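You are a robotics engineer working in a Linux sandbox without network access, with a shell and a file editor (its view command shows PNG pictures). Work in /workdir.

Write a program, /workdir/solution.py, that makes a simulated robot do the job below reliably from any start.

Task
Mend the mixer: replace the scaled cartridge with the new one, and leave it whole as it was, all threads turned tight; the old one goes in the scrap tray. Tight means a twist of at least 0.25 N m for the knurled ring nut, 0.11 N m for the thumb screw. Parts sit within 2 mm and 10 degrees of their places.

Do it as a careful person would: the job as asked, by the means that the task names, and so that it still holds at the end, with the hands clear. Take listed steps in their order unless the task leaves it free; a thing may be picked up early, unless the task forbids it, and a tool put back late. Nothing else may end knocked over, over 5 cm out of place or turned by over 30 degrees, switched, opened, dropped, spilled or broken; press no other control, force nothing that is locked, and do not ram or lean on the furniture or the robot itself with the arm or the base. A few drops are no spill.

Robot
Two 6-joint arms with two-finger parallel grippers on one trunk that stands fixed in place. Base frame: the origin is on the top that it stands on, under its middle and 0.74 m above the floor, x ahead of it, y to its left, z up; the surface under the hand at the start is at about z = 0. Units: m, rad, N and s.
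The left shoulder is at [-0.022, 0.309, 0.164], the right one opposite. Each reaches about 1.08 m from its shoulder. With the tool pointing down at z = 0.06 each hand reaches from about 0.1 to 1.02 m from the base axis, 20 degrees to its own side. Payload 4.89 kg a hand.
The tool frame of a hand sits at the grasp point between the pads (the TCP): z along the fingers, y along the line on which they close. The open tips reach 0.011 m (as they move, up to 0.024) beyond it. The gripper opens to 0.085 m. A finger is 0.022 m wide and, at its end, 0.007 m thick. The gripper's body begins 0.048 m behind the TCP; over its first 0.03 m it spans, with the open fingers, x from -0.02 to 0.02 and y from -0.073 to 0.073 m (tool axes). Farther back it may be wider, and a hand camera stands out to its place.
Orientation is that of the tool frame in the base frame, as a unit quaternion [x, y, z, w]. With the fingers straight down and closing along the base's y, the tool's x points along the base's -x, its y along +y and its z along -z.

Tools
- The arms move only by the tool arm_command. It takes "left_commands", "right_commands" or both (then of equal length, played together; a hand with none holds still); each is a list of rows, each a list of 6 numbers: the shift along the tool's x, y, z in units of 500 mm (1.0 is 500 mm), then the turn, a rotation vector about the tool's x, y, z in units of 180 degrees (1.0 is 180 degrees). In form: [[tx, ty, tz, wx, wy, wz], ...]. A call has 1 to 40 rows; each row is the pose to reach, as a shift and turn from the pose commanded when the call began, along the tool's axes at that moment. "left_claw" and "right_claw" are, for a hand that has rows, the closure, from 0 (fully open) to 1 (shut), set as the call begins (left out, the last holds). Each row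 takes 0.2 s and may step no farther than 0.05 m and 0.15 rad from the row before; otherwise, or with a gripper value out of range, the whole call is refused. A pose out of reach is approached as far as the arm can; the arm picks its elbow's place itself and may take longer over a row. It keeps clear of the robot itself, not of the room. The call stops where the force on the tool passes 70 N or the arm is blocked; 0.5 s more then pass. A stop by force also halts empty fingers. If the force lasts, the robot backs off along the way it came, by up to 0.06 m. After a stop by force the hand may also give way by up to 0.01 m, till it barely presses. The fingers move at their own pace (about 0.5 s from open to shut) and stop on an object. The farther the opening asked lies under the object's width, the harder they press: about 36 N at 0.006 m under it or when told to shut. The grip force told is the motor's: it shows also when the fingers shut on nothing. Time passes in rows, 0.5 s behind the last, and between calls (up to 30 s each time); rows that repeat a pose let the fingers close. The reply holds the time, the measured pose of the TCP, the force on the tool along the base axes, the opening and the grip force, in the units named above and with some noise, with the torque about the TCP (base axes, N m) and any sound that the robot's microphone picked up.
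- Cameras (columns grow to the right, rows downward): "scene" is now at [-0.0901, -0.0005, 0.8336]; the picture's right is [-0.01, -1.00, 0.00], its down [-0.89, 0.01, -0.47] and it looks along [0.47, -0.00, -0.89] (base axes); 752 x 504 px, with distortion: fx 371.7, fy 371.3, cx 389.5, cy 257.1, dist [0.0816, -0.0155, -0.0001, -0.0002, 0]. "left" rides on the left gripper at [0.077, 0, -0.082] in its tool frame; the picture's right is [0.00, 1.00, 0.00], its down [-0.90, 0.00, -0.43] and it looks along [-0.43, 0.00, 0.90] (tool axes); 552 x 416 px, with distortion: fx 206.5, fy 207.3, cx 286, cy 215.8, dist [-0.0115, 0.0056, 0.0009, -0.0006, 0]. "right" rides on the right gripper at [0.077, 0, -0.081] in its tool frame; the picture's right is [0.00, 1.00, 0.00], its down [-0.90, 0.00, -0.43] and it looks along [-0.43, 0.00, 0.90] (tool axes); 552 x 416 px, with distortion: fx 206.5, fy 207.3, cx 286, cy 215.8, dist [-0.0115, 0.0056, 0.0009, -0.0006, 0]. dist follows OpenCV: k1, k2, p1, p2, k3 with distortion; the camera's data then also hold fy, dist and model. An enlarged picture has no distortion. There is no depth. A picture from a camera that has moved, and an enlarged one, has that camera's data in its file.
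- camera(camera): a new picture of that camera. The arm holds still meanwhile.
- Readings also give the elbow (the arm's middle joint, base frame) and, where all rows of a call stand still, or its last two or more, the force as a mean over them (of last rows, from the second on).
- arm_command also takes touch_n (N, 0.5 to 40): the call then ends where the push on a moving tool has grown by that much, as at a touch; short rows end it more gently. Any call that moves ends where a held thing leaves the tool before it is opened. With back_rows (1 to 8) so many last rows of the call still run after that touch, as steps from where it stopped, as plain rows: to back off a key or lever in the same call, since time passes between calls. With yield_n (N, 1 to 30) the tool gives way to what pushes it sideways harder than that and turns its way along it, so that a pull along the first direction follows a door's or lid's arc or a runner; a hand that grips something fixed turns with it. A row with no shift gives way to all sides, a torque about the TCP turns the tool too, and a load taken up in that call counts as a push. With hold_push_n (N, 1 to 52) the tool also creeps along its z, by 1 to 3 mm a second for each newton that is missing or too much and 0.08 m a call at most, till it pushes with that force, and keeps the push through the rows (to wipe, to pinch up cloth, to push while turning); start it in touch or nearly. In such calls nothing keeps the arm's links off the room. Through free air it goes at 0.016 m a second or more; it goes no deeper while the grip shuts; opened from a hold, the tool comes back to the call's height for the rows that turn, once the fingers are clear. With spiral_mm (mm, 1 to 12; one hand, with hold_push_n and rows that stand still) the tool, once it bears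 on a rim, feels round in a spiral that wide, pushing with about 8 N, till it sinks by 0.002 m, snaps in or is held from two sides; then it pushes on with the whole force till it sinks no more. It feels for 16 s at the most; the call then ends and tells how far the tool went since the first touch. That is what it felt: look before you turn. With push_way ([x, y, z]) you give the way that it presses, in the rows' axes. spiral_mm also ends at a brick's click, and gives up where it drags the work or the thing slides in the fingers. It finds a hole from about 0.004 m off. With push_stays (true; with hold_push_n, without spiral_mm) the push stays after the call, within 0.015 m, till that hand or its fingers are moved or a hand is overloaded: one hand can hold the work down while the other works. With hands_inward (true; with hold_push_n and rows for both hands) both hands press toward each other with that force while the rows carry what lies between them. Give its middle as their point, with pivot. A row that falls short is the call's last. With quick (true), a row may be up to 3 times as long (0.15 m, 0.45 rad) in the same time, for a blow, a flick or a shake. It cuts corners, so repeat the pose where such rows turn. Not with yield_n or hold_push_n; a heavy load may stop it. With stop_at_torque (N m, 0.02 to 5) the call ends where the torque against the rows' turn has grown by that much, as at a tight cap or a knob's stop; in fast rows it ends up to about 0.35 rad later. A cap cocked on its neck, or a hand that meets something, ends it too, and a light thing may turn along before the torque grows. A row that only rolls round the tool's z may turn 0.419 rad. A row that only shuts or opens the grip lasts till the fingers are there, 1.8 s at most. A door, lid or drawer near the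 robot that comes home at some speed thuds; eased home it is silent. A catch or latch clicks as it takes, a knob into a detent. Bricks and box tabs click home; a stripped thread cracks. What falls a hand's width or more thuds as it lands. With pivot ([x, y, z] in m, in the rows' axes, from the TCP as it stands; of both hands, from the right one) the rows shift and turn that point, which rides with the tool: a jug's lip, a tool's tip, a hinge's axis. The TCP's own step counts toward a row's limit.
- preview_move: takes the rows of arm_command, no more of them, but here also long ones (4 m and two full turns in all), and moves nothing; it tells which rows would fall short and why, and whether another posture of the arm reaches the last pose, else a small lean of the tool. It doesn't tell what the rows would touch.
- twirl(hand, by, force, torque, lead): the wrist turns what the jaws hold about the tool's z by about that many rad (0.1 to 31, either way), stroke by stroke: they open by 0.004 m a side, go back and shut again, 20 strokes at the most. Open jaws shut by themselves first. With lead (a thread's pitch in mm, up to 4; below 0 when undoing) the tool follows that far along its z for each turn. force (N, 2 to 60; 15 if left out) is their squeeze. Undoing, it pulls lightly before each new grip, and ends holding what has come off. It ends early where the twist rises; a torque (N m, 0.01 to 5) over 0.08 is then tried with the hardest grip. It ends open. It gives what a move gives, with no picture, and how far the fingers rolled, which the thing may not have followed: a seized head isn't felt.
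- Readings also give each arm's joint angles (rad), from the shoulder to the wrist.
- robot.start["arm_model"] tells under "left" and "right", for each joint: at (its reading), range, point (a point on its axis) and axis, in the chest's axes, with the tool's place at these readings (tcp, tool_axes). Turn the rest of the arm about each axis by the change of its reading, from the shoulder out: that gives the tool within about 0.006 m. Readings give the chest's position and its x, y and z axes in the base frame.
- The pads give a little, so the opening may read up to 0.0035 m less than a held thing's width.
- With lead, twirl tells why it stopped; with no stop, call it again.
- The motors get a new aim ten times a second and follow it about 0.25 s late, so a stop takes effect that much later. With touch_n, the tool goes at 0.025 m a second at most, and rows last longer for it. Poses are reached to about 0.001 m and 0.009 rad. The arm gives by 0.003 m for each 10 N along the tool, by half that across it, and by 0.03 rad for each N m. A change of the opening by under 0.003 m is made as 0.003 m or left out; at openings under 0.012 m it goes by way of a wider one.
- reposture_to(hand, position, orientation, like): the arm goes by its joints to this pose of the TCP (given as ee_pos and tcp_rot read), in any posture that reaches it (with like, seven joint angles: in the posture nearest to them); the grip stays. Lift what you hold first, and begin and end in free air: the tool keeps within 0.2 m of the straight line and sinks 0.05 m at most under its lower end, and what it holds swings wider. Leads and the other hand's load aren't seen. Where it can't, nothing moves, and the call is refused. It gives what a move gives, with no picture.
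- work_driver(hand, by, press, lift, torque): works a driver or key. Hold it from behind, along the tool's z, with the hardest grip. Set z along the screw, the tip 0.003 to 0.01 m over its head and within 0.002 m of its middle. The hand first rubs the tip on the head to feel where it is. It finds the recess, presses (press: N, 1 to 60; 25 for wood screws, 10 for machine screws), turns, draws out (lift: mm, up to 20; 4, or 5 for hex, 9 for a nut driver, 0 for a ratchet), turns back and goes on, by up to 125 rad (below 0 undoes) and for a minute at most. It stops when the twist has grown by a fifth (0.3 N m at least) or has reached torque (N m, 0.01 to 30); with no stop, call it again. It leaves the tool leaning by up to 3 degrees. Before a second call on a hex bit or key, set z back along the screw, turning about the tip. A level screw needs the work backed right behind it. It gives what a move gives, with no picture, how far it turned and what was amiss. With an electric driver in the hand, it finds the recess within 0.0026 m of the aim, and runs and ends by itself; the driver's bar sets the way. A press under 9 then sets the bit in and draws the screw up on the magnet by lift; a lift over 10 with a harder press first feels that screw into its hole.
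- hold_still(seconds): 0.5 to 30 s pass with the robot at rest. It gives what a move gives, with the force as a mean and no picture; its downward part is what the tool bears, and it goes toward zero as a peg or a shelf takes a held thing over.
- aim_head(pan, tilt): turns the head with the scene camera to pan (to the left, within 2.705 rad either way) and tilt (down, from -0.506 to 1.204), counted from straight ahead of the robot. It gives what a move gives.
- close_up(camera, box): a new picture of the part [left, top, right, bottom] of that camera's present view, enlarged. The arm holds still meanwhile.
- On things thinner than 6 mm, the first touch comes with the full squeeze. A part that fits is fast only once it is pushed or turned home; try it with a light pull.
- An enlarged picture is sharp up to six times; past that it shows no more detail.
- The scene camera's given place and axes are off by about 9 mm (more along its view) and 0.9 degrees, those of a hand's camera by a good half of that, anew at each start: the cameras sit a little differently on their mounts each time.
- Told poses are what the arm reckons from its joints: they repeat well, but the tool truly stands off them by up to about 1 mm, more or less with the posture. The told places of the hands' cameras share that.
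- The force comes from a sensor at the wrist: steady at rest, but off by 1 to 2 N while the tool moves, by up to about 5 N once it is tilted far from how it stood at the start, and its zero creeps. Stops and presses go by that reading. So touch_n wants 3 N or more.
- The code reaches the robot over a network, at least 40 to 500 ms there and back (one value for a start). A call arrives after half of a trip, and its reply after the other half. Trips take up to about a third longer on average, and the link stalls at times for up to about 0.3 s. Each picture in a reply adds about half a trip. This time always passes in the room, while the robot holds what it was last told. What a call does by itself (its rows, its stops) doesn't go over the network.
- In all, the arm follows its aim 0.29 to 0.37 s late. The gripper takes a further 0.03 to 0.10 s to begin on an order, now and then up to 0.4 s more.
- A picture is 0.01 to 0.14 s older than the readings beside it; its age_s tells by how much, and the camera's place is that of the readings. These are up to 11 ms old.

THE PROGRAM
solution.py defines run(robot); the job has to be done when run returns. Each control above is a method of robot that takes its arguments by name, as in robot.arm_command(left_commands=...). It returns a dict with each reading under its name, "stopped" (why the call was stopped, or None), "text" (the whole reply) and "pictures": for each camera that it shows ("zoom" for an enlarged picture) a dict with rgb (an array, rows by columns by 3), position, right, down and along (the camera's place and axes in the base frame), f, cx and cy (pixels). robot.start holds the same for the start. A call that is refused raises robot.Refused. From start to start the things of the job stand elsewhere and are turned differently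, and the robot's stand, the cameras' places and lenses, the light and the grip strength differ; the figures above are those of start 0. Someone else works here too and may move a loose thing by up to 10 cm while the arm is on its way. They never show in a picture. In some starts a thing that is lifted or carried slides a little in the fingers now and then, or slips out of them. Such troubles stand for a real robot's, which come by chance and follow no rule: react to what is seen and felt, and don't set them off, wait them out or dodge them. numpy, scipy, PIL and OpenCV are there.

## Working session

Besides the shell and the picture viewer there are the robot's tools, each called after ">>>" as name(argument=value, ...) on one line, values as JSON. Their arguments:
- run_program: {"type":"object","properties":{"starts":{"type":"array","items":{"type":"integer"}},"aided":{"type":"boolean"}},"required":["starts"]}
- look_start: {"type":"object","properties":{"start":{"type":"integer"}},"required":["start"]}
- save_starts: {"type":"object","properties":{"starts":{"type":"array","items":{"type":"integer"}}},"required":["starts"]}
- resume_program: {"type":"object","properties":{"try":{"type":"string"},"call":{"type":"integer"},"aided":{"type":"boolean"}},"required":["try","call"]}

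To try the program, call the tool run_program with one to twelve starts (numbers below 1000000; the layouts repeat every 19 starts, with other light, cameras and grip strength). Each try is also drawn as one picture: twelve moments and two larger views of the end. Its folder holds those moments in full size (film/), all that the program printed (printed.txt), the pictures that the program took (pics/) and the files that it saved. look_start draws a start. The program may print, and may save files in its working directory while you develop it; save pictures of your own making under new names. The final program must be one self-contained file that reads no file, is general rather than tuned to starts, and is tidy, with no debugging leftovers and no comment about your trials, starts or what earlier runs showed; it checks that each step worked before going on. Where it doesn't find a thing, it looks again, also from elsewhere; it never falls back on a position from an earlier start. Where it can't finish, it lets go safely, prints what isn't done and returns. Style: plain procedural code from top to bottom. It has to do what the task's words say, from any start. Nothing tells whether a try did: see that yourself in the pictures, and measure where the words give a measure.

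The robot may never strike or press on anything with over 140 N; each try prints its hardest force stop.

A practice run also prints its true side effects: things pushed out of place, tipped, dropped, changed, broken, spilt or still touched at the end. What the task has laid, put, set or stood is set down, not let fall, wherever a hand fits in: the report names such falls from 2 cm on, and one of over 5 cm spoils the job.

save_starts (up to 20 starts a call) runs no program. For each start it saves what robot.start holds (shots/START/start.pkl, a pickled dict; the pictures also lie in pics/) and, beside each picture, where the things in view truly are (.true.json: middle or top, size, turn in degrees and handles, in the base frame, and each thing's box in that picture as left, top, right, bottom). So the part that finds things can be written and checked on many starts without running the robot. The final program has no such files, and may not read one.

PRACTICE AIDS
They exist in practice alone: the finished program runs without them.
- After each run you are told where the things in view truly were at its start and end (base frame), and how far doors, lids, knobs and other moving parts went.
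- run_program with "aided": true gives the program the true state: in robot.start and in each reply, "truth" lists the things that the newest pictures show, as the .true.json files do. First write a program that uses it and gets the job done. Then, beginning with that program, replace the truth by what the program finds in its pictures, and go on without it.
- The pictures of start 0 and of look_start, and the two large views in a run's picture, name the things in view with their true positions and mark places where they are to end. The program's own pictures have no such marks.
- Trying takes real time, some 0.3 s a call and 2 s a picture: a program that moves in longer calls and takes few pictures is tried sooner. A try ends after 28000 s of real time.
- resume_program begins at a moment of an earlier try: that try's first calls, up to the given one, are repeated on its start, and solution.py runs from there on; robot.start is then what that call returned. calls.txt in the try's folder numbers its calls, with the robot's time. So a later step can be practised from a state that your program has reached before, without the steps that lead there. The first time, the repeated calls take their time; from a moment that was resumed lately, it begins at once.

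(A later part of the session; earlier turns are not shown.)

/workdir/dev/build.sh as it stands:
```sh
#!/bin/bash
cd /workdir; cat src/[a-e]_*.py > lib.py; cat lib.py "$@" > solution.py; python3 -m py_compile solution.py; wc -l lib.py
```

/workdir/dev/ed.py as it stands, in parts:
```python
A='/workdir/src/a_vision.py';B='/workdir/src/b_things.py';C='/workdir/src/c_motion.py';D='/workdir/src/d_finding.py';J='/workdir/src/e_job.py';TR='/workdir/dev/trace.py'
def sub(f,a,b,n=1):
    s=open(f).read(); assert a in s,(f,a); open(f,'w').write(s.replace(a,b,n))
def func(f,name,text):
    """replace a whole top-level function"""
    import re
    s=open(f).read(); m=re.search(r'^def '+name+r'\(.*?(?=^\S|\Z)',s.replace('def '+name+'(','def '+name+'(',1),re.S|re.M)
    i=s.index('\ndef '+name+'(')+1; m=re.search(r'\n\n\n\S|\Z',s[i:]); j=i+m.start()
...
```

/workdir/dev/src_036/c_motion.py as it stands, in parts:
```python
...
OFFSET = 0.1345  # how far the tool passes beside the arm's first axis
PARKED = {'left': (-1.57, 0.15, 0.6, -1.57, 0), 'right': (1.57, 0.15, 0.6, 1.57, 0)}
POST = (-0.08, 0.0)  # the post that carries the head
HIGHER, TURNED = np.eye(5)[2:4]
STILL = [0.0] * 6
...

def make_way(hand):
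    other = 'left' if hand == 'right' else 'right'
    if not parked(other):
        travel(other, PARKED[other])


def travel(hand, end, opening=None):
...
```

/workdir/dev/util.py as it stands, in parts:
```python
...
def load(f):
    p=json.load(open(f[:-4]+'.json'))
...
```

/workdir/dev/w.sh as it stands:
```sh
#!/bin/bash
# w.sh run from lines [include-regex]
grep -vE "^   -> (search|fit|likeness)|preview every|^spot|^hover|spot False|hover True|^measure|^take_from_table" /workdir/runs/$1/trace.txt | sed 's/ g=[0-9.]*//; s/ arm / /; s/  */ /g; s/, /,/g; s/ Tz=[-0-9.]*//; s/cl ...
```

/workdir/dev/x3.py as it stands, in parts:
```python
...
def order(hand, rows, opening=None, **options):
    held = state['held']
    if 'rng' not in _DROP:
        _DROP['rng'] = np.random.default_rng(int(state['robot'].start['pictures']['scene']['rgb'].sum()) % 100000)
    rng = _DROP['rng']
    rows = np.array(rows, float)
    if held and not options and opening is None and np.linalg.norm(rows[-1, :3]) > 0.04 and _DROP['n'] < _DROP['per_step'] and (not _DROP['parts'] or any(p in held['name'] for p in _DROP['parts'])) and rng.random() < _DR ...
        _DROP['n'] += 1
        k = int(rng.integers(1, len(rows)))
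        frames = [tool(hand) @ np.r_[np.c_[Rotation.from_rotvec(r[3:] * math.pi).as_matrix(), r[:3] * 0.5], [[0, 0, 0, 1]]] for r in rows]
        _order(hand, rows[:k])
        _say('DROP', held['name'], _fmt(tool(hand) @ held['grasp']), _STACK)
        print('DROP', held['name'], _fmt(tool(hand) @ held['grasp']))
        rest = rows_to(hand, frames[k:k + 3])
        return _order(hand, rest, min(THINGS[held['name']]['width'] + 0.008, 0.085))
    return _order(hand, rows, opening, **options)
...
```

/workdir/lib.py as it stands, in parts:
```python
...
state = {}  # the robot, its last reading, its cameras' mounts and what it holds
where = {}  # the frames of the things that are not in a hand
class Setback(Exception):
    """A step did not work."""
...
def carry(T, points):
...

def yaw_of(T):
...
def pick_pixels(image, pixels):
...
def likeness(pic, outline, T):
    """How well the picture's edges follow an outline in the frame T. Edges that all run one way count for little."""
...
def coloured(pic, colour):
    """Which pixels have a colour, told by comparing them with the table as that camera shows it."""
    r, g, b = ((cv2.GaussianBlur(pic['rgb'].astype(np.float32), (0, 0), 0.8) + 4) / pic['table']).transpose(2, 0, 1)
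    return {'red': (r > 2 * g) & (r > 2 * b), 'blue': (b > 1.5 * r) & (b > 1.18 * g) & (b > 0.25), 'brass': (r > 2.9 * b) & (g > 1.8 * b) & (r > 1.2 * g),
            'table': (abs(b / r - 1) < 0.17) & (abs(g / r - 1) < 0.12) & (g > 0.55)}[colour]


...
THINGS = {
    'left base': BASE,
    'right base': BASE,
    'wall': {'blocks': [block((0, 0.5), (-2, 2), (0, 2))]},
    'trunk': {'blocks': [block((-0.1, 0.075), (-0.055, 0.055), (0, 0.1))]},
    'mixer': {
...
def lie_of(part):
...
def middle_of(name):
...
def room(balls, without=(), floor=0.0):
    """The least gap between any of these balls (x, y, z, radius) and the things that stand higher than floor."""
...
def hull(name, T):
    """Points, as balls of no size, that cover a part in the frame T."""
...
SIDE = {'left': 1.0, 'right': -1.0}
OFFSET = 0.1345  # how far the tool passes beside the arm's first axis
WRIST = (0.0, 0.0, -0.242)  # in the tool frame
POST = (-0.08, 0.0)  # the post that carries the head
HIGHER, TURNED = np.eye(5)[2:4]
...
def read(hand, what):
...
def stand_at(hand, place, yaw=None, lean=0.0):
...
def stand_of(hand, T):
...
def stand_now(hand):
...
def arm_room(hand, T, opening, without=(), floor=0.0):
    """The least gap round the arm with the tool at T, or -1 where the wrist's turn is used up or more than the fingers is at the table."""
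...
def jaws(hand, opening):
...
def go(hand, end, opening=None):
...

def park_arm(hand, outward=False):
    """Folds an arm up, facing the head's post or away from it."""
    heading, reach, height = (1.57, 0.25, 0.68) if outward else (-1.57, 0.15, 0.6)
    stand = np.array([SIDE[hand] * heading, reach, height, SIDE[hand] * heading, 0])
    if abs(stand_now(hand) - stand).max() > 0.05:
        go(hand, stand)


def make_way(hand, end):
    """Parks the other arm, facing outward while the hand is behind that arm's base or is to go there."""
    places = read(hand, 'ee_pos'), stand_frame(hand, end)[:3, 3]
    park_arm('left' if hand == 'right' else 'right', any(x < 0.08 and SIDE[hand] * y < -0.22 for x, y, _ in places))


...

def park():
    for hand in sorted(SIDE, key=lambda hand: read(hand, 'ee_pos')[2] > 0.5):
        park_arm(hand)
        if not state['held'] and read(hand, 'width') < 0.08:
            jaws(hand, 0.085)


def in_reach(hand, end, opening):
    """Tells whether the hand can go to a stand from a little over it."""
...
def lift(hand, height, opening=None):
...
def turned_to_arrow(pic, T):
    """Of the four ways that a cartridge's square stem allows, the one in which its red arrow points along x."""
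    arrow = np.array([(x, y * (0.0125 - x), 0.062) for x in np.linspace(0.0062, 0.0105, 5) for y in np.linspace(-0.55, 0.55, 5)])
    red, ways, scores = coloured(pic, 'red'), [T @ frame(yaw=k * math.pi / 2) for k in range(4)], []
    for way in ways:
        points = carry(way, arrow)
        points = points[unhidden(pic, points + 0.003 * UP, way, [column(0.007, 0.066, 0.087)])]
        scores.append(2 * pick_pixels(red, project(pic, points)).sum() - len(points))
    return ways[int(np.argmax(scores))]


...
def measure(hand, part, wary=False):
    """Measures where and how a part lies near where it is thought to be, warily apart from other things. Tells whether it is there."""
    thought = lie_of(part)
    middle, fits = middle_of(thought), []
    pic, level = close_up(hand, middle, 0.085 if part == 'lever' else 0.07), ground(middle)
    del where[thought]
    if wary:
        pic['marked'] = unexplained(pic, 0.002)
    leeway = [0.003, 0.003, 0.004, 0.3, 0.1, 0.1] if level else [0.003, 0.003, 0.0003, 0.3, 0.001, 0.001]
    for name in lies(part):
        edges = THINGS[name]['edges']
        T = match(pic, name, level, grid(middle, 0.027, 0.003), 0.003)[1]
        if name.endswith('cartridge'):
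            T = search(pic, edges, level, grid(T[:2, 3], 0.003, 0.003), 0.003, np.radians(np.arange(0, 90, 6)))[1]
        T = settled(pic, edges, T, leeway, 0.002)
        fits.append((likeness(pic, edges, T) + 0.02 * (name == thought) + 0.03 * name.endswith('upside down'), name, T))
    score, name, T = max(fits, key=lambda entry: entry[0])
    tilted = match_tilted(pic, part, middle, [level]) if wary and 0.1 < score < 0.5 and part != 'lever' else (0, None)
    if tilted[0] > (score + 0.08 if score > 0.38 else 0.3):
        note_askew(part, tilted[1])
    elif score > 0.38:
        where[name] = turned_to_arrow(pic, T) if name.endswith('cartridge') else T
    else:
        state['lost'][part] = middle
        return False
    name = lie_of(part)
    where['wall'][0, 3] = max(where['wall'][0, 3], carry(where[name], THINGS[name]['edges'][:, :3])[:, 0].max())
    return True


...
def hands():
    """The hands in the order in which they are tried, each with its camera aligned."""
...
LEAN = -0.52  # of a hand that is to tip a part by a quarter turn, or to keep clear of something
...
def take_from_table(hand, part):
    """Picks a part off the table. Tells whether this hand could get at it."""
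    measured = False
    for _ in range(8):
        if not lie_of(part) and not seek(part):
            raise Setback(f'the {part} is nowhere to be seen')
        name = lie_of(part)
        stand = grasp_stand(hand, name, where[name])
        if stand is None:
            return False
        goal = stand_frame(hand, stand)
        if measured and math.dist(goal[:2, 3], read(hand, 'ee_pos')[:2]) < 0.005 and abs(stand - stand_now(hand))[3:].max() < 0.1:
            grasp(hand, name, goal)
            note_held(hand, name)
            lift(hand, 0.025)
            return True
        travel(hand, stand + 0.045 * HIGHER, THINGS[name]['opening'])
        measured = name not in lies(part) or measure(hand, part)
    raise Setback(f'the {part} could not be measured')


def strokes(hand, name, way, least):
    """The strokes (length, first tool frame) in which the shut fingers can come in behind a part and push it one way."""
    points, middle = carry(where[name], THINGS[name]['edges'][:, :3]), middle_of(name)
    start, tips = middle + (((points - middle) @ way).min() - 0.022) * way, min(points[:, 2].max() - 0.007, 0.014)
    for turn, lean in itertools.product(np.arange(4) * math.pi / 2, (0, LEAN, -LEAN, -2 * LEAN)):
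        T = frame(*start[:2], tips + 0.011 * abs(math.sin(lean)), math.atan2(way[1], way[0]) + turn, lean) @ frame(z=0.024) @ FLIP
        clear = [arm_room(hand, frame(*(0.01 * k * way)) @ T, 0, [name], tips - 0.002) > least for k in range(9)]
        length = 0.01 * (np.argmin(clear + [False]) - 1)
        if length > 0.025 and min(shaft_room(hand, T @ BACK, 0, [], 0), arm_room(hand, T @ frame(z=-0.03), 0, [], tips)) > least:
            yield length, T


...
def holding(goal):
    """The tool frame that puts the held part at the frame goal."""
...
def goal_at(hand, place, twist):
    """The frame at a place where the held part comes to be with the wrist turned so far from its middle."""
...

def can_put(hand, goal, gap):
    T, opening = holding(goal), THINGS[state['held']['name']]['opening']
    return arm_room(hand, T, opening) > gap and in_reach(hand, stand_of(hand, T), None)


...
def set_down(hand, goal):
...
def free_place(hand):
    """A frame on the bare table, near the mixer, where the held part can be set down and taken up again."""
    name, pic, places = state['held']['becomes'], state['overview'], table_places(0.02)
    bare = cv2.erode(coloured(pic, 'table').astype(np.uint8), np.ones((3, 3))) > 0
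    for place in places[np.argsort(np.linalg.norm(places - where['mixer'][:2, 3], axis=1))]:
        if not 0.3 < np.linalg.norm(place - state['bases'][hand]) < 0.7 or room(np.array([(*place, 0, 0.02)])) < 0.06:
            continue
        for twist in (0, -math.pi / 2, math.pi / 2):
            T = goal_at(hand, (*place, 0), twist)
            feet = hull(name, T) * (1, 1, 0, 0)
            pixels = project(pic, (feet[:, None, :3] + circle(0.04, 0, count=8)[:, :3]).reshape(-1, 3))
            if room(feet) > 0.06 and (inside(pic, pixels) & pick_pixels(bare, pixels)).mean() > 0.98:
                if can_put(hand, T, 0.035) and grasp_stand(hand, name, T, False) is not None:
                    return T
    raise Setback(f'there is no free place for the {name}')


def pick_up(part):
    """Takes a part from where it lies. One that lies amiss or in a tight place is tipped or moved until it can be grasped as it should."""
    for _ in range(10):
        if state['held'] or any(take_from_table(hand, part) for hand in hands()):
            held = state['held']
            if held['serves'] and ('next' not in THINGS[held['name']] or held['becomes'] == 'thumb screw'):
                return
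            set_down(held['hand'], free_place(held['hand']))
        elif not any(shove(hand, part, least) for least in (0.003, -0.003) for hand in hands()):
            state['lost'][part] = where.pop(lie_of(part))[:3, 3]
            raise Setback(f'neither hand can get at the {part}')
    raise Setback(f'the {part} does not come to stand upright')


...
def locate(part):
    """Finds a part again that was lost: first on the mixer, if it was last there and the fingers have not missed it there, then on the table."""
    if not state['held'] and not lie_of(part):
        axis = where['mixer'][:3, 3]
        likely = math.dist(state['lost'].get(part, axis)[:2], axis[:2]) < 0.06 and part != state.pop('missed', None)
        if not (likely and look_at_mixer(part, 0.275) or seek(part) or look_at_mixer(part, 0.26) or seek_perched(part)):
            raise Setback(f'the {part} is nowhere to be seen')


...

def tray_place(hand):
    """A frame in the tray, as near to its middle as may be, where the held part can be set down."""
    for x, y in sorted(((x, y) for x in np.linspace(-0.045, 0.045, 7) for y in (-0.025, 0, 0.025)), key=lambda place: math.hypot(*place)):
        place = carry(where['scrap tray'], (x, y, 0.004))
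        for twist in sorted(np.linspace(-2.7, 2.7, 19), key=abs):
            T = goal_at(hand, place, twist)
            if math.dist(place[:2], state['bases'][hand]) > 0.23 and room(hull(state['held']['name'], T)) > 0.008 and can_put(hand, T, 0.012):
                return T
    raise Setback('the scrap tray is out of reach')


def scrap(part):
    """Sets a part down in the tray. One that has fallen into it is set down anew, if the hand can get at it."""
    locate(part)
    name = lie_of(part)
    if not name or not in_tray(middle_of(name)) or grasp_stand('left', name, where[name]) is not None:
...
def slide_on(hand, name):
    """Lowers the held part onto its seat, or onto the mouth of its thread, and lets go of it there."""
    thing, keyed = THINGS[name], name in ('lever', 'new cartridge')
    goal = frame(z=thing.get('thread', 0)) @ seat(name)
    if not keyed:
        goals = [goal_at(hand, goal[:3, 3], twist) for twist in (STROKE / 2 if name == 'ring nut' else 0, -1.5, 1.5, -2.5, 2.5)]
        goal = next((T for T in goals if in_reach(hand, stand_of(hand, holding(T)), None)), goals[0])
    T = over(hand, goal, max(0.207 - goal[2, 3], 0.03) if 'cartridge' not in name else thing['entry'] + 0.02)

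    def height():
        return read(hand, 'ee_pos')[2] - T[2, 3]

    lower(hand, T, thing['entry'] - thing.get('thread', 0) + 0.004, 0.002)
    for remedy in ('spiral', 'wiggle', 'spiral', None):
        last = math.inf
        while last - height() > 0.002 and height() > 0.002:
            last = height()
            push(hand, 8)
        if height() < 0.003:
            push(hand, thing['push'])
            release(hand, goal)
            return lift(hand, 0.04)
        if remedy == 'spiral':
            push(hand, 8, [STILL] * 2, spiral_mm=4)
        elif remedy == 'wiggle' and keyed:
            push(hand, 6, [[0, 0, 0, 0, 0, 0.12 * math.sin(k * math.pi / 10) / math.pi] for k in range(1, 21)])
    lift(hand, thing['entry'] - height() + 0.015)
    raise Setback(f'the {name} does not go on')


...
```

```bash
cd /workdir && cat > /tmp/e.py <<'EOF'
import sys; sys.path.insert(0,'/workdir/dev')
from ed import *
# arrow
sub(A,"""    return {'red': (r > 2 * g) & (r > 2 * b), 'blue': (b > 1.5 * r) & (b > 1.18 * g) & (b > 0.25), 'brass': (r > 2.9 * b) & (g > 1.8 * b) & (r > 1.2 * g),
            'table'""","""    return {'red': (r > 2 * g) & (r > 2 * b), 'reddish': r > 1.3 * g, 'blue': (b > 1.5 * r) & (b > 1.18 * g) & (b > 0.25),
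            'brass': (r > 2.9 * b) & (g > 1.8 * b) & (r > 1.2 * g), 'table'""")
sub(D,"red, ways, scores = coloured(pic, 'red'),","red, ways, scores = coloured(pic, 'reddish'),")
sub(D,"scores.append(2 * pick_pixels(red,","scores.append(3 * pick_pixels(red,")
# lies
sub(D,"""        fits.append((likeness(pic, edges, T) + 0.02 * (name == thought) + 0.03 * name.endswith('upside down'), name, T))
    score, name, T = max(fits, key=lambda entry: entry[0])
""","""        fits.append((likeness(pic, edges, T), name, T))
    faint = 0.11 if part == 'lever' else 0.03  # an underside shows its edges less clearly
    score, name, T = max(fits, key=lambda entry: entry[0] + 0.02 * (entry[1] == thought) + faint * entry[1].endswith('upside down'))
""")
sub(D,"if tilted[0] > (score + 0.08 if score > 0.38 else 0.3):","if tilted[0] > (score + 0.1 if score > 0.36 else 0.3):")
sub(D,"    elif score > 0.38:","    elif score > 0.36:")
sub(D,"wary and 0.1 < score < 0.5 and","wary and 0.1 < score < 0.48 and")
# parking
sub(C,"POST = (","""PARKED = {'left': (-1.57, 0.15, 0.6, -1.57, 0), 'right': (1.57, 0.15, 0.6, 1.57, 0)}
OUTWARD = {'left': (1.57, 0.25, 0.68, 1.57, 0), 'right': (-1.57, 0.25, 0.68, -1.57, 0)}  # parked so as to leave room behind the base
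POST = (""")
sub(C,"OFFSET = 0.1345","OTHER = {'left': 'right', 'right': 'left'}\nOFFSET = 0.1345")
func(C,'park_arm','''
def parked(hand, stands):
    return abs(stand_now(hand) - stands[hand]).max() < 0.05
''')
func(C,'make_way','''
def make_way(hand):
    other = OTHER[hand]
    if not parked(other, PARKED) and not parked(other, OUTWARD):
        go(other, PARKED[other])
''')
sub(C,"    make_way(hand, end)\n    go(","    make_way(hand)\n    go(")
sub(C,"    make_way(hand, end)\n    try","    make_way(hand)\n    try")
func(C,'park','''
def park():
    for hand in sorted(SIDE, key=lambda hand: parked(hand, OUTWARD)):
        if not parked(hand, PARKED):
            go(hand, PARKED[hand])
        if not state['held'] and read(hand, 'width') < 0.08:
            jaws(hand, 0.085)
''')
sub(J,"def strokes(",'''def take_from_behind(part):
    """Where a part lies behind an arm's base, turns that arm outward and tries the other hand. Tells whether it got the part."""
    x, y, _ = middle_of(lie_of(part))
    if x > 0.1 or abs(y) < 0.2:
        return False
    hand = 'left' if y > 0 else 'right'
    park()
    go(hand, OUTWARD[hand])
    return take_from_table(OTHER[hand], part)


def strokes(''')
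sub(J,"any(take_from_table(hand, part) for hand in hands()):","any(take_from_table(hand, part) for hand in hands()) or take_from_behind(part):")
# shove at what stands high enough
sub(J,"""    points, middle = carry(where[name], THINGS[name]['edges'][:, :3]), middle_of(name)
    start, tips = middle + (((points - middle) @ way).min() - 0.022) * way, min(points[:, 2].max() - 0.007, 0.014)
""","""    points = carry(where[name], THINGS[name]['edges'][:, :3])
    tips = min(points[:, 2].max() - 0.007, 0.014)
    points = points[points[:, 2] > tips]
    start = points.mean(0) + (((points - points.mean(0)) @ way).min() - 0.022) * way
""")
sub(J,"< 0.06 and part != state.pop","< 0.15 and part != state.pop")
sub(J,"first on the mixer, if it was last there and","first on the mixer, if it was lost near it and")
func(J,'tray_place','''
def tray_place(hand):
    """A frame in the tray where the held part can be set down: with room round it and the hand, and near the middle."""
    name, options = state['held']['name'], []
    for x, y, twist in itertools.product(np.linspace(-0.045, 0.045, 7), (-0.02, 0, 0.02), np.linspace(-2.7, 2.7, 19)):
        place = carry(where['scrap tray'], (x, y, 0.004))
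        T = goal_at(hand, place, twist)
        gap = min(room(hull(name, T)), arm_room(hand, holding(T), THINGS[name]['opening']))
        if gap > 0.004 and math.dist(place[:2], state['bases'][hand]) > 0.23:
            options.append((min(gap, 0.012) - 0.03 * math.hypot(x, y) - 0.0001 * abs(twist), T))
    for _, T in sorted(options, key=lambda option: -option[0])[:40]:
        if in_reach(hand, stand_of(hand, holding(T)), None):
            return T
    raise Setback('the scrap tray is out of reach')
''')
sub(J,"""def can_put(hand, goal, gap):
    T, opening = holding(goal), THINGS[state['held']['name']]['opening']
    return arm_room(hand, T, opening) > gap and""","""def can_put(hand, goal):
    T, opening = holding(goal), THINGS[state['held']['name']]['opening']
    return arm_room(hand, T, opening) > 0.035 and""")
sub(J,"can_put(hand, T, 0.035)","can_put(hand, T)")
sub(J,"""    lift(hand, thing['entry'] - height() + 0.015)
""","""    lift(hand, thing['entry'] - height() + 0.015)
    set_down(hand, free_place(hand))
""")
sub(J,'''and lets go of it there."""
    thing, keyed''','''and lets go of it there. One that balks is put down to be taken anew."""
    thing, keyed''')
EOF
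python3 /tmp/e.py; dev/build.sh dev/trace.py dev/x3.py; python3 - <<'EOF'
import pickle,numpy as np
out=pickle.load(open('/tmp/arrow.pkl','rb'))
bad=0; m=[]
for run,n,row in out:
    s=[3*(w[:,0]>1.3*w[:,1]).sum()-len(w) for w in row]
    m.append((s[0]-max(s[1:]),run,n,s))
print(sorted(m)[:8])
EOF
```

```text
1568 lib.py
[(np.int64(0), '049_start149', 169, [np.int64(0), np.int64(0), np.int64(-25), np.int64(-25)]), (np.int64(0), '049_start156', 167, [np.int64(0), np.int64(0), np.int64(-25), np.int64(-25)]), (np.int64(6), '035_start123', 143, [np.int64(6), np.int64(0), np.int64(-25), np.int64(-25)]), (np.int64(7), '034_start122', 130, [np.int64(0), np.int64(-7), np.int64(-25), np.int64(-25)]), (np.int64(12), '035_start130', 153, [np.int64(12), np.int64(-25), np.int64(-25), np.int64(0)]), (np.int64(13), '049_start150', 161, [np.int64(0), np.int64(-25), np.int64(-25), np.int64(-13)]), (np.int64(14), '034_start111', 137, [np.int64(14), np.int64(-25), np.int64(-25), np.int64(0)]), (np.int64(14), '034_start111', 153, [np.int64(14), np.int64(-25), np.int64(-25), np.int64(0)])]
```

```bash
cd /workdir && cat > /tmp/e.py <<'EOF'
import sys; sys.path.insert(0,'/workdir/dev')
from ed import *
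func(J,'serves','''
def serves(hand, name, turn, lean):
    """Tells whether a grasp lets a part be tipped into its next lie or, if it has none, be put where it belongs."""
    if 'next' in THINGS[name]:
        return lean < LEAN / 2 and (THINGS[name]['turns'] == 1 or math.cos(turn) > 0)
    seated = stand_at(hand, where['mixer'][:3, 3], yaw_of(where['mixer']) + turn)
    wrist_allows, arrow_shows = abs(seated[3] - seated[0]) < 2.8, math.cos(turn) < 0.3
    return abs(lean) < 0.1 and 'askew' not in name and {'lever': wrist_allows, 'new cartridge': wrist_allows and arrow_shows}.get(name, True)
''')
EOF
python3 /tmp/e.py; dev/build.sh dev/trace.py dev/x3.py; sed -i "s/if held and not options/if held and held['hand'] == hand and not options/" dev/x3.py; dev/build.sh dev/trace.py dev/x3.py; dev/w.sh 049_start155 'STEP turn the thumb' 200 'measure |SETBACK|DROP|close_up' | head -50
```

```text
1569 lib.py
1569 lib.py
 #331 close_up left thumb screw:[ 313 -163 12]y-127t180
 #339 close_up left thumb screw:[ 313 -163 12]y-127t180
 -> measure True thumb screw upside down <[ 312.7 -163.2 0. ] yaw -1.4 tilt 0.0>
 #342 close_up left thumb screw:[ 313 -163 12]y-127t180
 -> measure True thumb screw upside down <[ 313. -163.6 0. ] yaw 0.2 tilt 0.0>
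DROP thumb screw upside down <[ 311.2 -180.5 113.3] yaw 82.0 tilt 7.6> [('set_down','left')]
 SETBACK in set_down the thumb screw upside down slipped out of the fingers
 #382 close_up left thumb screw:[ 301 -202 12]y-160t180
 -> measure True thumb screw upside down <[ 301. -201.4 0. ] yaw 1.8 tilt 0.0>
 #385 close_up left thumb screw:[ 301 -202 12]y-160t180
 -> measure True thumb screw upside down <[ 301.4 -202.3 0. ] yaw -2.0 tilt 0.0>
 #420 close_up left thumb screw:[ 251 -175 55]y119t90
 #426 close_up left thumb screw:[ 257 -166 8]y113t58
 -> measure True thumb screw lying <[ 247.1 -168.3 -0. ] yaw 37.0 tilt 0.0>
 #429 close_up left thumb screw:[ 257 -166 8]y113t58
 -> measure True thumb screw lying <[ 246.7 -166.2 -0. ] yaw -0.2 tilt 0.0>
 #432 close_up left thumb screw:[ 257 -166 8]y113t58
 -> measure True thumb screw lying <[ 245.9 -167. -0. ] yaw 4.7 tilt 0.0>
 #446 close_up left thumb screw:[388 -72 52]y154t58
 #452 close_up left thumb screw:[387 -73 8]y155t58
 -> measure True thumb screw lying <[379. -80.5 0. ] yaw 38.9 tilt 0.0>
 #455 close_up left thumb screw:[387 -73 8]y155t58
 -> measure True thumb screw lying <[380. -80.7 -0. ] yaw 51.1 tilt 0.0>
 #458 close_up left thumb screw:[387 -73 8]y155t58
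 -> measure True thumb screw lying <[379.4 -79.9 -0. ] yaw 39.0 tilt 0.0>
 #461 close_up left thumb screw:[387 -73 8]y155t58
 -> measure True thumb screw lying <[379.5 -79.7 0. ] yaw 33.0 tilt 0.0>
 #464 close_up left thumb screw:[387 -73 8]y155t58
 -> measure True thumb screw lying <[379.6 -80.1 0. ] yaw 42.8 tilt 0.0>
 #467 close_up left thumb screw:[387 -73 8]y155t58
 -> measure True thumb screw lying <[379.4 -79.8 0. ] yaw 31.6 tilt 0.0>
 #470 close_up left thumb screw:[387 -73 8]y155t58
 -> measure True thumb screw lying <[379.1 -80.7 -0. ] yaw 46.0 tilt 0.0>
 #473 close_up left thumb screw:[387 -73 8]y155t58
 -> measure True thumb screw lying <[379.3 -80.1 -0. ] yaw 37.7 tilt 0.0>
 SETBACK in take_from_table the thumb screw could not be measured
 #478 close_up left thumb screw:[387 -73 8]y155t58
 -> measure True thumb screw lying <[379.7 -80.2 0. ] yaw 44.0 tilt 0.0>
 #481 close_up left thumb screw:[387 -73 8]y155t58
 -> measure True thumb screw lying <[379.6 -80.5 -0. ] yaw 54.4 tilt 0.0>
 #484 close_up left thumb screw:[387 -73 8]y155t58
 -> measure True thumb screw lying <[379.7 -80.5 -0. ] yaw 51.3 tilt 0.0>
 #491 close_up left thumb screw:[244 20 232]y74t5
 #520 close_up left thumb screw:[245 20 199]y48t0
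```

```bash
cd /workdir && cat > /tmp/e.py <<'EOF'
import sys; sys.path.insert(0,'/workdir/dev')
from ed import *
sub(J,"""    measured = False
    for _ in range(8):""","""    measured = False
    for looks in range(8):""")
sub(J,"abs(stand - stand_now(hand))[3:].max() < 0.1:","abs(stand - stand_now(hand))[3:].max() < 0.1 * looks:")
EOF
python3 /tmp/e.py; dev/build.sh dev/trace.py dev/x3.py; cp -r src dev/src_050
```

```text
1569 lib.py
```

>>> run_program(starts=[147,151,157,158,159,160,161,162,163,164,165,166], aided=true)

```text
start 147: the program ran to its end; ended at 768 s after 326 calls; force stops 0; side effects: none; picture: runs/050_start147/film.png
truly, at the start (base frame, m): new cartridge middle [0.253, -0.202, 0.042], turned 160.0 degrees; mixer lever middle [0.245, -0.04, 0.188], turned -90.0 degrees; chrome shroud middle [0.245, -0.08, 0.161], turned -90.0 degrees; thumb screw middle [0.245, -0.08, 0.199], turned -90.0 degrees; scrap top [0.26, 0.21, 0.004], turned -90.0 degrees; leaflet middle [0.502, -0.066, 0.133], turned -99.0 degrees
truly, at the end (base frame, m): new cartridge middle [0.245, -0.08, 0.153], turned -88.0 degrees; mixer lever middle [0.205, -0.215, 0.013], turned 135.0 degrees; knurled ring nut middle [0.245, -0.08, 0.158], turned 133.0 degrees; chrome shroud middle [0.245, -0.08, 0.161], turned 20.0 degrees; thumb screw middle [0.214, -0.16, 0.008], turned 115.0 degrees; scaled cartridge middle [0.264, 0.21, 0.046], turned -52.0 degrees; scrap top [0.26, 0.21, 0.004], turned -90.0 degrees
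DROP lever <[ 119.9 -157.1  151.5] yaw 163.5 tilt 0.7>
While trying to take off the lever: the lever slipped out of the fingers.
DROP old cartridge <[245.9 -79.4 135.5] yaw 90.0 tilt 0.0>
While trying to put the old cartridge in the scrap tray: the old cartridge slipped out of the fingers.
DROP new cartridge lying <[365.3 381.5  12.2] yaw -71.4 tilt 0.0>
While trying to fit the new cartridge: the new cartridge lying slipped out of the fingers.
While trying to fit the lever: the fingers did not get the lever upside down.
While trying to fit the lever: the fingers did not get the lever upside down.
While trying to fit the lever: the fingers did not get the lever upside down.
While trying to fit the lever: the fingers did not get the lever upside down.
Not done: fit the lever; turn the thumb screw tight.
calls 326 time 768.4

start 151: the program ran to its end; ended at 944 s after 529 calls; force stops 0; side effects: none; picture: runs/050_start151/film.png
truly, at the start (base frame, m): new cartridge middle [0.258, -0.094, 0.042], turned 93.0 degrees; mixer lever middle [0.245, 0.059, 0.188], turned -90.0 degrees; chrome shroud middle [0.245, 0.02, 0.161], turned -90.0 degrees; thumb screw middle [0.245, 0.02, 0.199], turned -90.0 degrees; scrap top [0.26, 0.31, 0.004], turned -90.0 degrees; leaflet middle [0.584, 0.166, 0.133], turned -80.0 degrees; scrap tray middle [0.26, 0.31, 0.016], turned -90.0 degrees
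truly, at the end (base frame, m): new cartridge middle [0.245, 0.02, 0.153], turned -90.0 degrees; mixer lever middle [0.245, 0.06, 0.187], turned -91.0 degrees; knurled ring nut middle [0.245, 0.02, 0.158], turned -119.0 degrees; chrome shroud middle [0.245, 0.02, 0.161], turned -120.0 degrees; thumb screw middle [0.245, 0.02, 0.199], turned 95.0 degrees; scaled cartridge middle [0.259, 0.295, 0.046], turned 140.0 degrees; scrap top [0.26, 0.31, 0.004], turned -90.0 degrees
DROP shroud <[244.5  19.4 229.7] yaw 90.3 tilt 0.8>
While trying to take off the shroud: the shroud slipped out of the fingers.
DROP ring nut <[244.3  20.2 208.1] yaw 90.3 tilt 0.0>
While trying to take off the ring nut: the ring nut slipped out of the fingers.
DROP old cartridge <[296.3 146.6 175.8] yaw 144.0 tilt 0.3>
While trying to put the old cartridge in the scrap tray: the old cartridge slipped out of the fingers.
DROP new cartridge <[258.  -95.1  12.2] yaw -87.1 tilt 0.0>
While trying to fit the new cartridge: the new cartridge slipped out of the fingers.
DROP ring nut <[  79.3 -179.9   16.3] yaw -1.1 tilt 0.0>
While trying to fit the ring nut and turn it tight: the ring nut slipped out of the fingers.
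DROP lever <[400.8 -37.5 133.6] yaw -144.0 tilt 0.3>
While trying to fit the lever: the lever slipped out of the fingers.
DROP thumb screw upside down <[ 231.7 -186.3   54.1] yaw 89.0 tilt 0.1>
While trying to turn the thumb screw tight: the thumb screw upside down slipped out of the fingers.
The mixer is mended.
calls 529 time 943.5

start 157: the program ran to its end; ended at 667 s after 302 calls; force stops 0; side effects: none; picture: runs/050_start157/film.png
truly, at the start (base frame, m): new cartridge middle [0.221, -0.317, 0.042], turned -36.0 degrees; mixer lever middle [0.195, -0.14, 0.188], turned -90.0 degrees; chrome shroud middle [0.195, -0.18, 0.161], turned -90.0 degrees; thumb screw middle [0.195, -0.18, 0.199], turned -90.0 degrees; scrap top [0.21, 0.11, 0.004], turned -90.0 degrees; leaflet middle [0.498, -0.033, 0.133], turned -83.0 degrees
truly, at the end (base frame, m): mixer lever middle [0.194, -0.14, 0.187], turned -89.0 degrees; knurled ring nut middle [0.195, -0.18, 0.158], turned 110.0 degrees; chrome shroud middle [0.195, -0.18, 0.161], turned -77.0 degrees; thumb screw middle [0.195, -0.18, 0.199], turned 45.0 degrees; scaled cartridge middle [0.206, 0.116, 0.022], turned -148.0 degrees; scrap top [0.21, 0.11, 0.004], turned -90.0 degrees
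DROP shroud <[ 195.7 -179.9  192.1] yaw 89.4 tilt 0.0>
While trying to take off the shroud: the shroud slipped out of the fingers.
DROP ring nut <[ 195.7 -180.   184. ] yaw 89.4 tilt 0.0>
While trying to take off the ring nut: the ring nut slipped out of the fingers.
DROP old cartridge <[231.1  19.3 169.6] yaw 165.7 tilt 0.3>
While trying to put the old cartridge in the scrap tray: the old cartridge slipped out of the fingers.
DROP shroud <[320.3 258.5  12.6] yaw -1.0 tilt 0.0>
While trying to fit the shroud: the shroud slipped out of the fingers.
The mixer is mended.
calls 302 time 667.2

start 158: the program ran to its end; ended at 672 s after 302 calls; force stops 0; side effects: none; picture: runs/050_start158/film.png
truly, at the start (base frame, m): new cartridge middle [0.408, -0.014, 0.042], turned -66.0 degrees; mixer lever middle [0.295, -0.04, 0.188], turned -90.0 degrees; chrome shroud middle [0.295, -0.08, 0.161], turned -90.0 degrees; thumb screw middle [0.295, -0.08, 0.199], turned -90.0 degrees; scrap top [0.31, 0.21, 0.004], turned -90.0 degrees
truly, at the end (base frame, m): new cartridge middle [0.295, -0.08, 0.153], turned -90.0 degrees; mixer lever middle [0.295, -0.04, 0.187], turned -90.0 degrees; knurled ring nut middle [0.295, -0.08, 0.158], turned -143.0 degrees; chrome shroud middle [0.295, -0.08, 0.161], turned 145.0 degrees; thumb screw middle [0.295, -0.08, 0.199], turned 46.0 degrees; scaled cartridge middle [0.309, 0.21, 0.046], turned -55.0 degrees; scrap top [0.31, 0.21, 0.004], turned -90.0 degrees
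DROP lever <[295.2 -79.8 224.3] yaw 90.0 tilt 0.2>
While trying to take off the lever: the lever slipped out of the fingers.
DROP shroud <[228.1  26.9 176.6] yaw -1.4 tilt 0.5>
While trying to take off the shroud: the shroud slipped out of the fingers.
DROP ring nut <[295.8 -80.  195.4] yaw 90.0 tilt 0.0>
While trying to take off the ring nut: the ring nut slipped out of the fingers.
DROP new cartridge <[409.2 -13.8 170.2] yaw 113.8 tilt 0.0>
While trying to fit the new cartridge: the new cartridge slipped out of the fingers.
The mixer is mended.
calls 302 time 672.3

start 159: the program ran to its end; ended at 916 s after 382 calls; force stops 0; side effects: none; picture: runs/050_start159/film.png
truly, at the start (base frame, m): new cartridge middle [0.4, 0.042, 0.042], turned 3.0 degrees; mixer lever middle [0.295, 0.059, 0.188], turned -90.0 degrees; chrome shroud middle [0.295, 0.02, 0.161], turned -90.0 degrees; thumb screw middle [0.295, 0.02, 0.199], turned -90.0 degrees; scrap top [0.31, 0.31, 0.004], turned -90.0 degrees; scrap tray middle [0.31, 0.31, 0.016], turned -90.0 degrees; leaflet middle [0.585, -0.082, 0.133], turned -74.0 degrees
truly, at the end (base frame, m): new cartridge middle [0.295, 0.02, 0.153], turned -90.0 degrees; mixer lever middle [0.295, 0.06, 0.187], turned -90.0 degrees; knurled ring nut middle [0.295, 0.02, 0.158], turned 121.0 degrees; chrome shroud middle [0.295, 0.02, 0.161], turned -21.0 degrees; thumb screw middle [0.295, 0.02, 0.199], turned 48.0 degrees; scaled cartridge middle [0.309, 0.311, 0.046], turned -43.0 degrees; scrap top [0.31, 0.31, 0.004], turned -90.0 degrees
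DROP lever <[295.5  20.  194.4] yaw 90.1 tilt 0.0>
While trying to take off the lever: the lever slipped out of the fingers.
DROP old cartridge <[295.2  20.6 142.9] yaw 90.1 tilt 0.0>
While trying to put the old cartridge in the scrap tray: the old cartridge slipped out of the fingers.
DROP ring nut <[373.7  77.2 229.6] yaw 149.8 tilt 0.3>
While trying to fit the ring nut and turn it tight: the ring nut slipped out of the fingers.
DROP shroud <[ 138.6 -141.   145.5] yaw -0.3 tilt 0.3>
While trying to fit the shroud: the shroud slipped out of the fingers.
The mixer is mended.
calls 382 time 915.4

start 160: the program ran to its end; ended at 738 s after 270 calls; force stops 0; side effects: none; picture: runs/050_start160/film.png
truly, at the start (base frame, m): new cartridge middle [0.201, -0.241, 0.042], turned 89.0 degrees; mixer lever middle [0.295, -0.04, 0.188], turned -90.0 degrees; chrome shroud middle [0.295, -0.08, 0.161], turned -90.0 degrees; thumb screw middle [0.295, -0.08, 0.199], turned -90.0 degrees; scrap top [0.31, 0.21, 0.004], turned -90.0 degrees; leaflet middle [0.523, -0.153, 0.133], turned -89.0 degrees
truly, at the end (base frame, m): new cartridge middle [0.295, -0.08, 0.153], turned -91.0 degrees; mixer lever middle [0.295, -0.04, 0.187], turned -91.0 degrees; knurled ring nut middle [0.295, -0.08, 0.158], turned 147.0 degrees; chrome shroud middle [0.295, -0.08, 0.161], turned 142.0 degrees; thumb screw middle [0.295, -0.08, 0.199], turned 48.0 degrees; scaled cartridge middle [0.31, 0.209, 0.046], turned -54.0 degrees; scrap top [0.31, 0.21, 0.004], turned -90.0 degrees
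DROP old cartridge <[294.2 -80.2 162.4] yaw 89.7 tilt 0.0>
While trying to put the old cartridge in the scrap tray: the old cartridge slipped out of the fingers.
DROP new cartridge <[ 199.8 -241.7    7.7] yaw -90.9 tilt 0.0>
While trying to fit the new cartridge: the new cartridge slipped out of the fingers.
The mixer is mended.
calls 270 time 737.7

start 161: the program ran to its end; ended at 903 s after 367 calls; force stops 0; side effects: none; picture: runs/050_start161/film.png
truly, at the start (base frame, m): new cartridge middle [0.436, -0.289, 0.042], turned -174.0 degrees; mixer lever middle [0.295, -0.14, 0.188], turned -90.0 degrees; chrome shroud middle [0.295, -0.18, 0.161], turned -90.0 degrees; thumb screw middle [0.295, -0.18, 0.199], turned -90.0 degrees; scrap top [0.31, 0.11, 0.004], turned -90.0 degrees; leaflet middle [0.552, -0.025, 0.133], turned -106.0 degrees
truly, at the end (base frame, m): new cartridge middle [0.295, -0.18, 0.153], turned -90.0 degrees; mixer lever middle [0.295, -0.14, 0.187], turned -90.0 degrees; knurled ring nut middle [0.295, -0.18, 0.158], turned 163.0 degrees; chrome shroud middle [0.295, -0.18, 0.161], turned 166.0 degrees; thumb screw middle [0.295, -0.18, 0.199], turned 48.0 degrees; scaled cartridge middle [0.31, 0.11, 0.046], turned 36.0 degrees; scrap top [0.31, 0.11, 0.004], turned -90.0 degrees
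DROP lever <[ 295.3 -179.1  203.6] yaw 90.0 tilt 0.4>
While trying to take off the lever: the lever slipped out of the fingers.
DROP shroud <[ 295.  -179.4  201.7] yaw 90.0 tilt 0.0>
While trying to take off the shroud: the shroud slipped out of the fingers.
While trying to take off the ring nut: the ring nut slipped out of the fingers.
DROP ring nut <[419.5 259.5  16.3] yaw -1.0 tilt 0.0>
While trying to take off the ring nut: the ring nut slipped out of the fingers.
DROP new cartridge <[ 436.2 -289.7   81.1] yaw 5.7 tilt 0.2>
While trying to fit the new cartridge: the new cartridge slipped out of the fingers.
DROP shroud <[159.8  99.   16.4] yaw -0.6 tilt 0.0>
While trying to fit the shroud: the shroud slipped out of the fingers.
The mixer is mended.
calls 367 time 903.3

start 162: the program ran to its end; ended at 640 s after 275 calls; force stops 0; side effects: none; picture: runs/050_start162/film.png
truly, at the start (base frame, m): new cartridge middle [0.213, -0.364, 0.042], turned 124.0 degrees; mixer lever middle [0.195, -0.09, 0.188], turned -90.0 degrees; chrome shroud middle [0.195, -0.13, 0.161], turned -90.0 degrees; thumb screw middle [0.195, -0.13, 0.199], turned -90.0 degrees; scrap top [0.21, 0.16, 0.004], turned -90.0 degrees; leaflet middle [0.483, -0.192, 0.133], turned -78.0 degrees
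truly, at the end (base frame, m): mixer lever middle [0.194, -0.09, 0.187], turned -89.0 degrees; knurled ring nut middle [0.195, -0.13, 0.158], turned -156.0 degrees; chrome shroud middle [0.195, -0.13, 0.161], turned -177.0 degrees; thumb screw middle [0.195, -0.13, 0.199], turned 45.0 degrees; scaled cartridge middle [0.21, 0.159, 0.046], turned -61.0 degrees; scrap top [0.21, 0.16, 0.004], turned -90.0 degrees
DROP new cartridge <[ 212.6 -291.7  109.7] yaw -12.9 tilt 0.4>
While trying to fit the new cartridge: the new cartridge slipped out of the fingers.
DROP ring nut <[361.  239.9  17.4] yaw -1.0 tilt 0.2>
While trying to fit the ring nut and turn it tight: the ring nut slipped out of the fingers.
The mixer is mended.
calls 275 time 639.6

start 163: the program ran to its end; ended at 996 s after 501 calls; force stops 0; side effects: none; picture: runs/050_start163/film.png
truly, at the start (base frame, m): new cartridge middle [0.15, -0.153, 0.042], turned -18.0 degrees; mixer lever middle [0.245, 0.059, 0.188], turned -90.0 degrees; chrome shroud middle [0.245, 0.02, 0.161], turned -90.0 degrees; thumb screw middle [0.245, 0.02, 0.199], turned -90.0 degrees; scrap top [0.26, 0.31, 0.004], turned -90.0 degrees; leaflet middle [0.493, 0.012, 0.133], turned -83.0 degrees
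truly, at the end (base frame, m): new cartridge middle [0.245, 0.02, 0.153], turned -90.0 degrees; mixer lever middle [0.245, 0.06, 0.187], turned -90.0 degrees; knurled ring nut middle [0.245, 0.02, 0.158], turned 75.0 degrees; chrome shroud middle [0.245, 0.02, 0.161], turned -118.0 degrees; thumb screw middle [0.245, 0.02, 0.199], turned 24.0 degrees; scaled cartridge middle [0.262, 0.299, 0.046], turned 124.0 degrees; scrap top [0.26, 0.31, 0.004], turned -90.0 degrees
DROP lever <[244.2  20.  203.6] yaw 89.9 tilt 0.0>
While trying to take off the lever: the lever slipped out of the fingers.
DROP shroud <[244.2  20.  181.9] yaw 89.9 tilt 0.0>
While trying to take off the shroud: the shroud slipped out of the fingers.
DROP ring nut <[421.5 319.  120.4] yaw -107.7 tilt 0.0>
While trying to take off the ring nut: the ring nut slipped out of the fingers.
DROP old cartridge <[287.7 126.9 175.8] yaw 143.1 tilt 0.2>
While trying to put the old cartridge in the scrap tray: the old cartridge slipped out of the fingers.
DROP new cartridge <[ 149.4 -151.1   15.8] yaw 160.6 tilt 0.1>
While trying to fit the new cartridge: the new cartridge slipped out of the fingers.
DROP lever <[283.5 -93.  182.4] yaw -47.6 tilt 0.1>
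While trying to fit the lever: the lever slipped out of the fingers.
The mixer is mended.
calls 501 time 995.9

start 164: the program ran to its end; ended at 654 s after 290 calls; force stops 0; side effects: none; picture: runs/050_start164/film.png
truly, at the start (base frame, m): new cartridge middle [0.214, -0.257, 0.042], turned -167.0 degrees; mixer lever middle [0.245, -0.09, 0.188], turned -90.0 degrees; chrome shroud middle [0.245, -0.13, 0.161], turned -90.0 degrees; thumb screw middle [0.245, -0.13, 0.199], turned -90.0 degrees; scrap top [0.26, 0.16, 0.004], turned -90.0 degrees; leaflet middle [0.471, -0.015, 0.133], turned -91.0 degrees
truly, at the end (base frame, m): new cartridge middle [0.245, -0.13, 0.153], turned -90.0 degrees; mixer lever middle [0.245, -0.09, 0.187], turned -90.0 degrees; knurled ring nut middle [0.245, -0.13, 0.158], turned -131.0 degrees; chrome shroud middle [0.245, -0.13, 0.161], turned -70.0 degrees; thumb screw middle [0.245, -0.13, 0.199], turned 44.0 degrees; scaled cartridge middle [0.26, 0.16, 0.046], turned -61.0 degrees; scrap top [0.26, 0.16, 0.004], turned -90.0 degrees
DROP shroud <[ 245.  -129.9  181.7] yaw 89.6 tilt 0.0>
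While trying to take off the shroud: the shroud slipped out of the fingers.
DROP ring nut <[ 245.  -129.7  208.2] yaw 89.8 tilt 0.1>
While trying to take off the ring nut: the ring nut slipped out of the fingers.
DROP old cartridge <[ 244.9 -129.7  135.4] yaw 89.8 tilt 0.0>
While trying to put the old cartridge in the scrap tray: the old cartridge slipped out of the fingers.
DROP shroud <[380.6 299.   12.6] yaw -0.9 tilt 0.0>
While trying to fit the shroud: the shroud slipped out of the fingers.
The mixer is mended.
calls 290 time 654.0

start 165: the program ran to its end; ended at 737 s after 291 calls; force stops 0; side effects: none; picture: runs/050_start165/film.png
truly, at the start (base frame, m): new cartridge middle [0.117, -0.271, 0.042], turned 18.0 degrees; mixer lever middle [0.245, -0.041, 0.188], turned -90.0 degrees; chrome shroud middle [0.245, -0.08, 0.161], turned -90.0 degrees; thumb screw middle [0.245, -0.08, 0.199], turned -90.0 degrees; scrap top [0.26, 0.21, 0.004], turned -90.0 degrees; leaflet middle [0.447, -0.061, 0.133], turned -89.0 degrees
truly, at the end (base frame, m): mixer lever middle [0.245, -0.04, 0.187], turned -90.0 degrees; chrome shroud middle [0.245, -0.08, 0.161], turned 113.0 degrees; thumb screw middle [0.245, -0.08, 0.199], turned 44.0 degrees; scaled cartridge middle [0.261, 0.209, 0.046], turned 61.0 degrees; scrap top [0.26, 0.21, 0.004], turned -90.0 degrees
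DROP lever <[245.  -79.7 194.8] yaw 90.6 tilt 0.0>
While trying to take off the lever: the lever slipped out of the fingers.
DROP ring nut <[560.1 260.2 278. ] yaw -17.5 tilt 0.4>
While trying to take off the ring nut: the ring nut slipped out of the fingers.
DROP ring nut <[245.  -79.3 223.5] yaw -114.9 tilt 0.3>
While trying to fit the ring nut and turn it tight: the ring nut slipped out of the fingers.
DROP shroud <[419.7 259.9  12.4] yaw -0.9 tilt 0.2>
While trying to fit the shroud: the shroud slipped out of the fingers.
The mixer is mended.
calls 291 time 736.7

start 166: the program ran to its end; ended at 646 s after 282 calls; force stops 0; side effects: none; picture: runs/050_start166/film.png
truly, at the start (base frame, m): new cartridge middle [0.253, -0.202, 0.042], turned 160.0 degrees; mixer lever middle [0.245, -0.041, 0.188], turned -90.0 degrees; chrome shroud middle [0.245, -0.08, 0.161], turned -90.0 degrees; thumb screw middle [0.245, -0.08, 0.199], turned -90.0 degrees; scrap top [0.26, 0.21, 0.004], turned -90.0 degrees; leaflet middle [0.502, -0.066, 0.133], turned -99.0 degrees
truly, at the end (base frame, m): mixer lever middle [0.244, -0.04, 0.187], turned -89.0 degrees; chrome shroud middle [0.245, -0.08, 0.161], turned 176.0 degrees; thumb screw middle [0.245, -0.08, 0.199], turned 46.0 degrees; scaled cartridge middle [0.261, 0.208, 0.046], turned 37.0 degrees; scrap top [0.26, 0.21, 0.004], turned -90.0 degrees
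DROP lever <[246.1 -80.2 203.7] yaw 89.7 tilt 0.0>
While trying to take off the lever: the lever slipped out of the fingers.
DROP shroud <[417.9 260.9  44.9] yaw 50.9 tilt 0.2>
While trying to take off the shroud: the shroud slipped out of the fingers.
DROP old cartridge <[245.8 -79.7 143.3] yaw 89.7 tilt 0.0>
While trying to put the old cartridge in the scrap tray: the old cartridge slipped out of the fingers.
DROP lever <[  61.3 -179.8   17. ] yaw -167.0 tilt 0.0>
While trying to fit the lever: the lever slipped out of the fingers.
The mixer is mended.
calls 282 time 646.0
```

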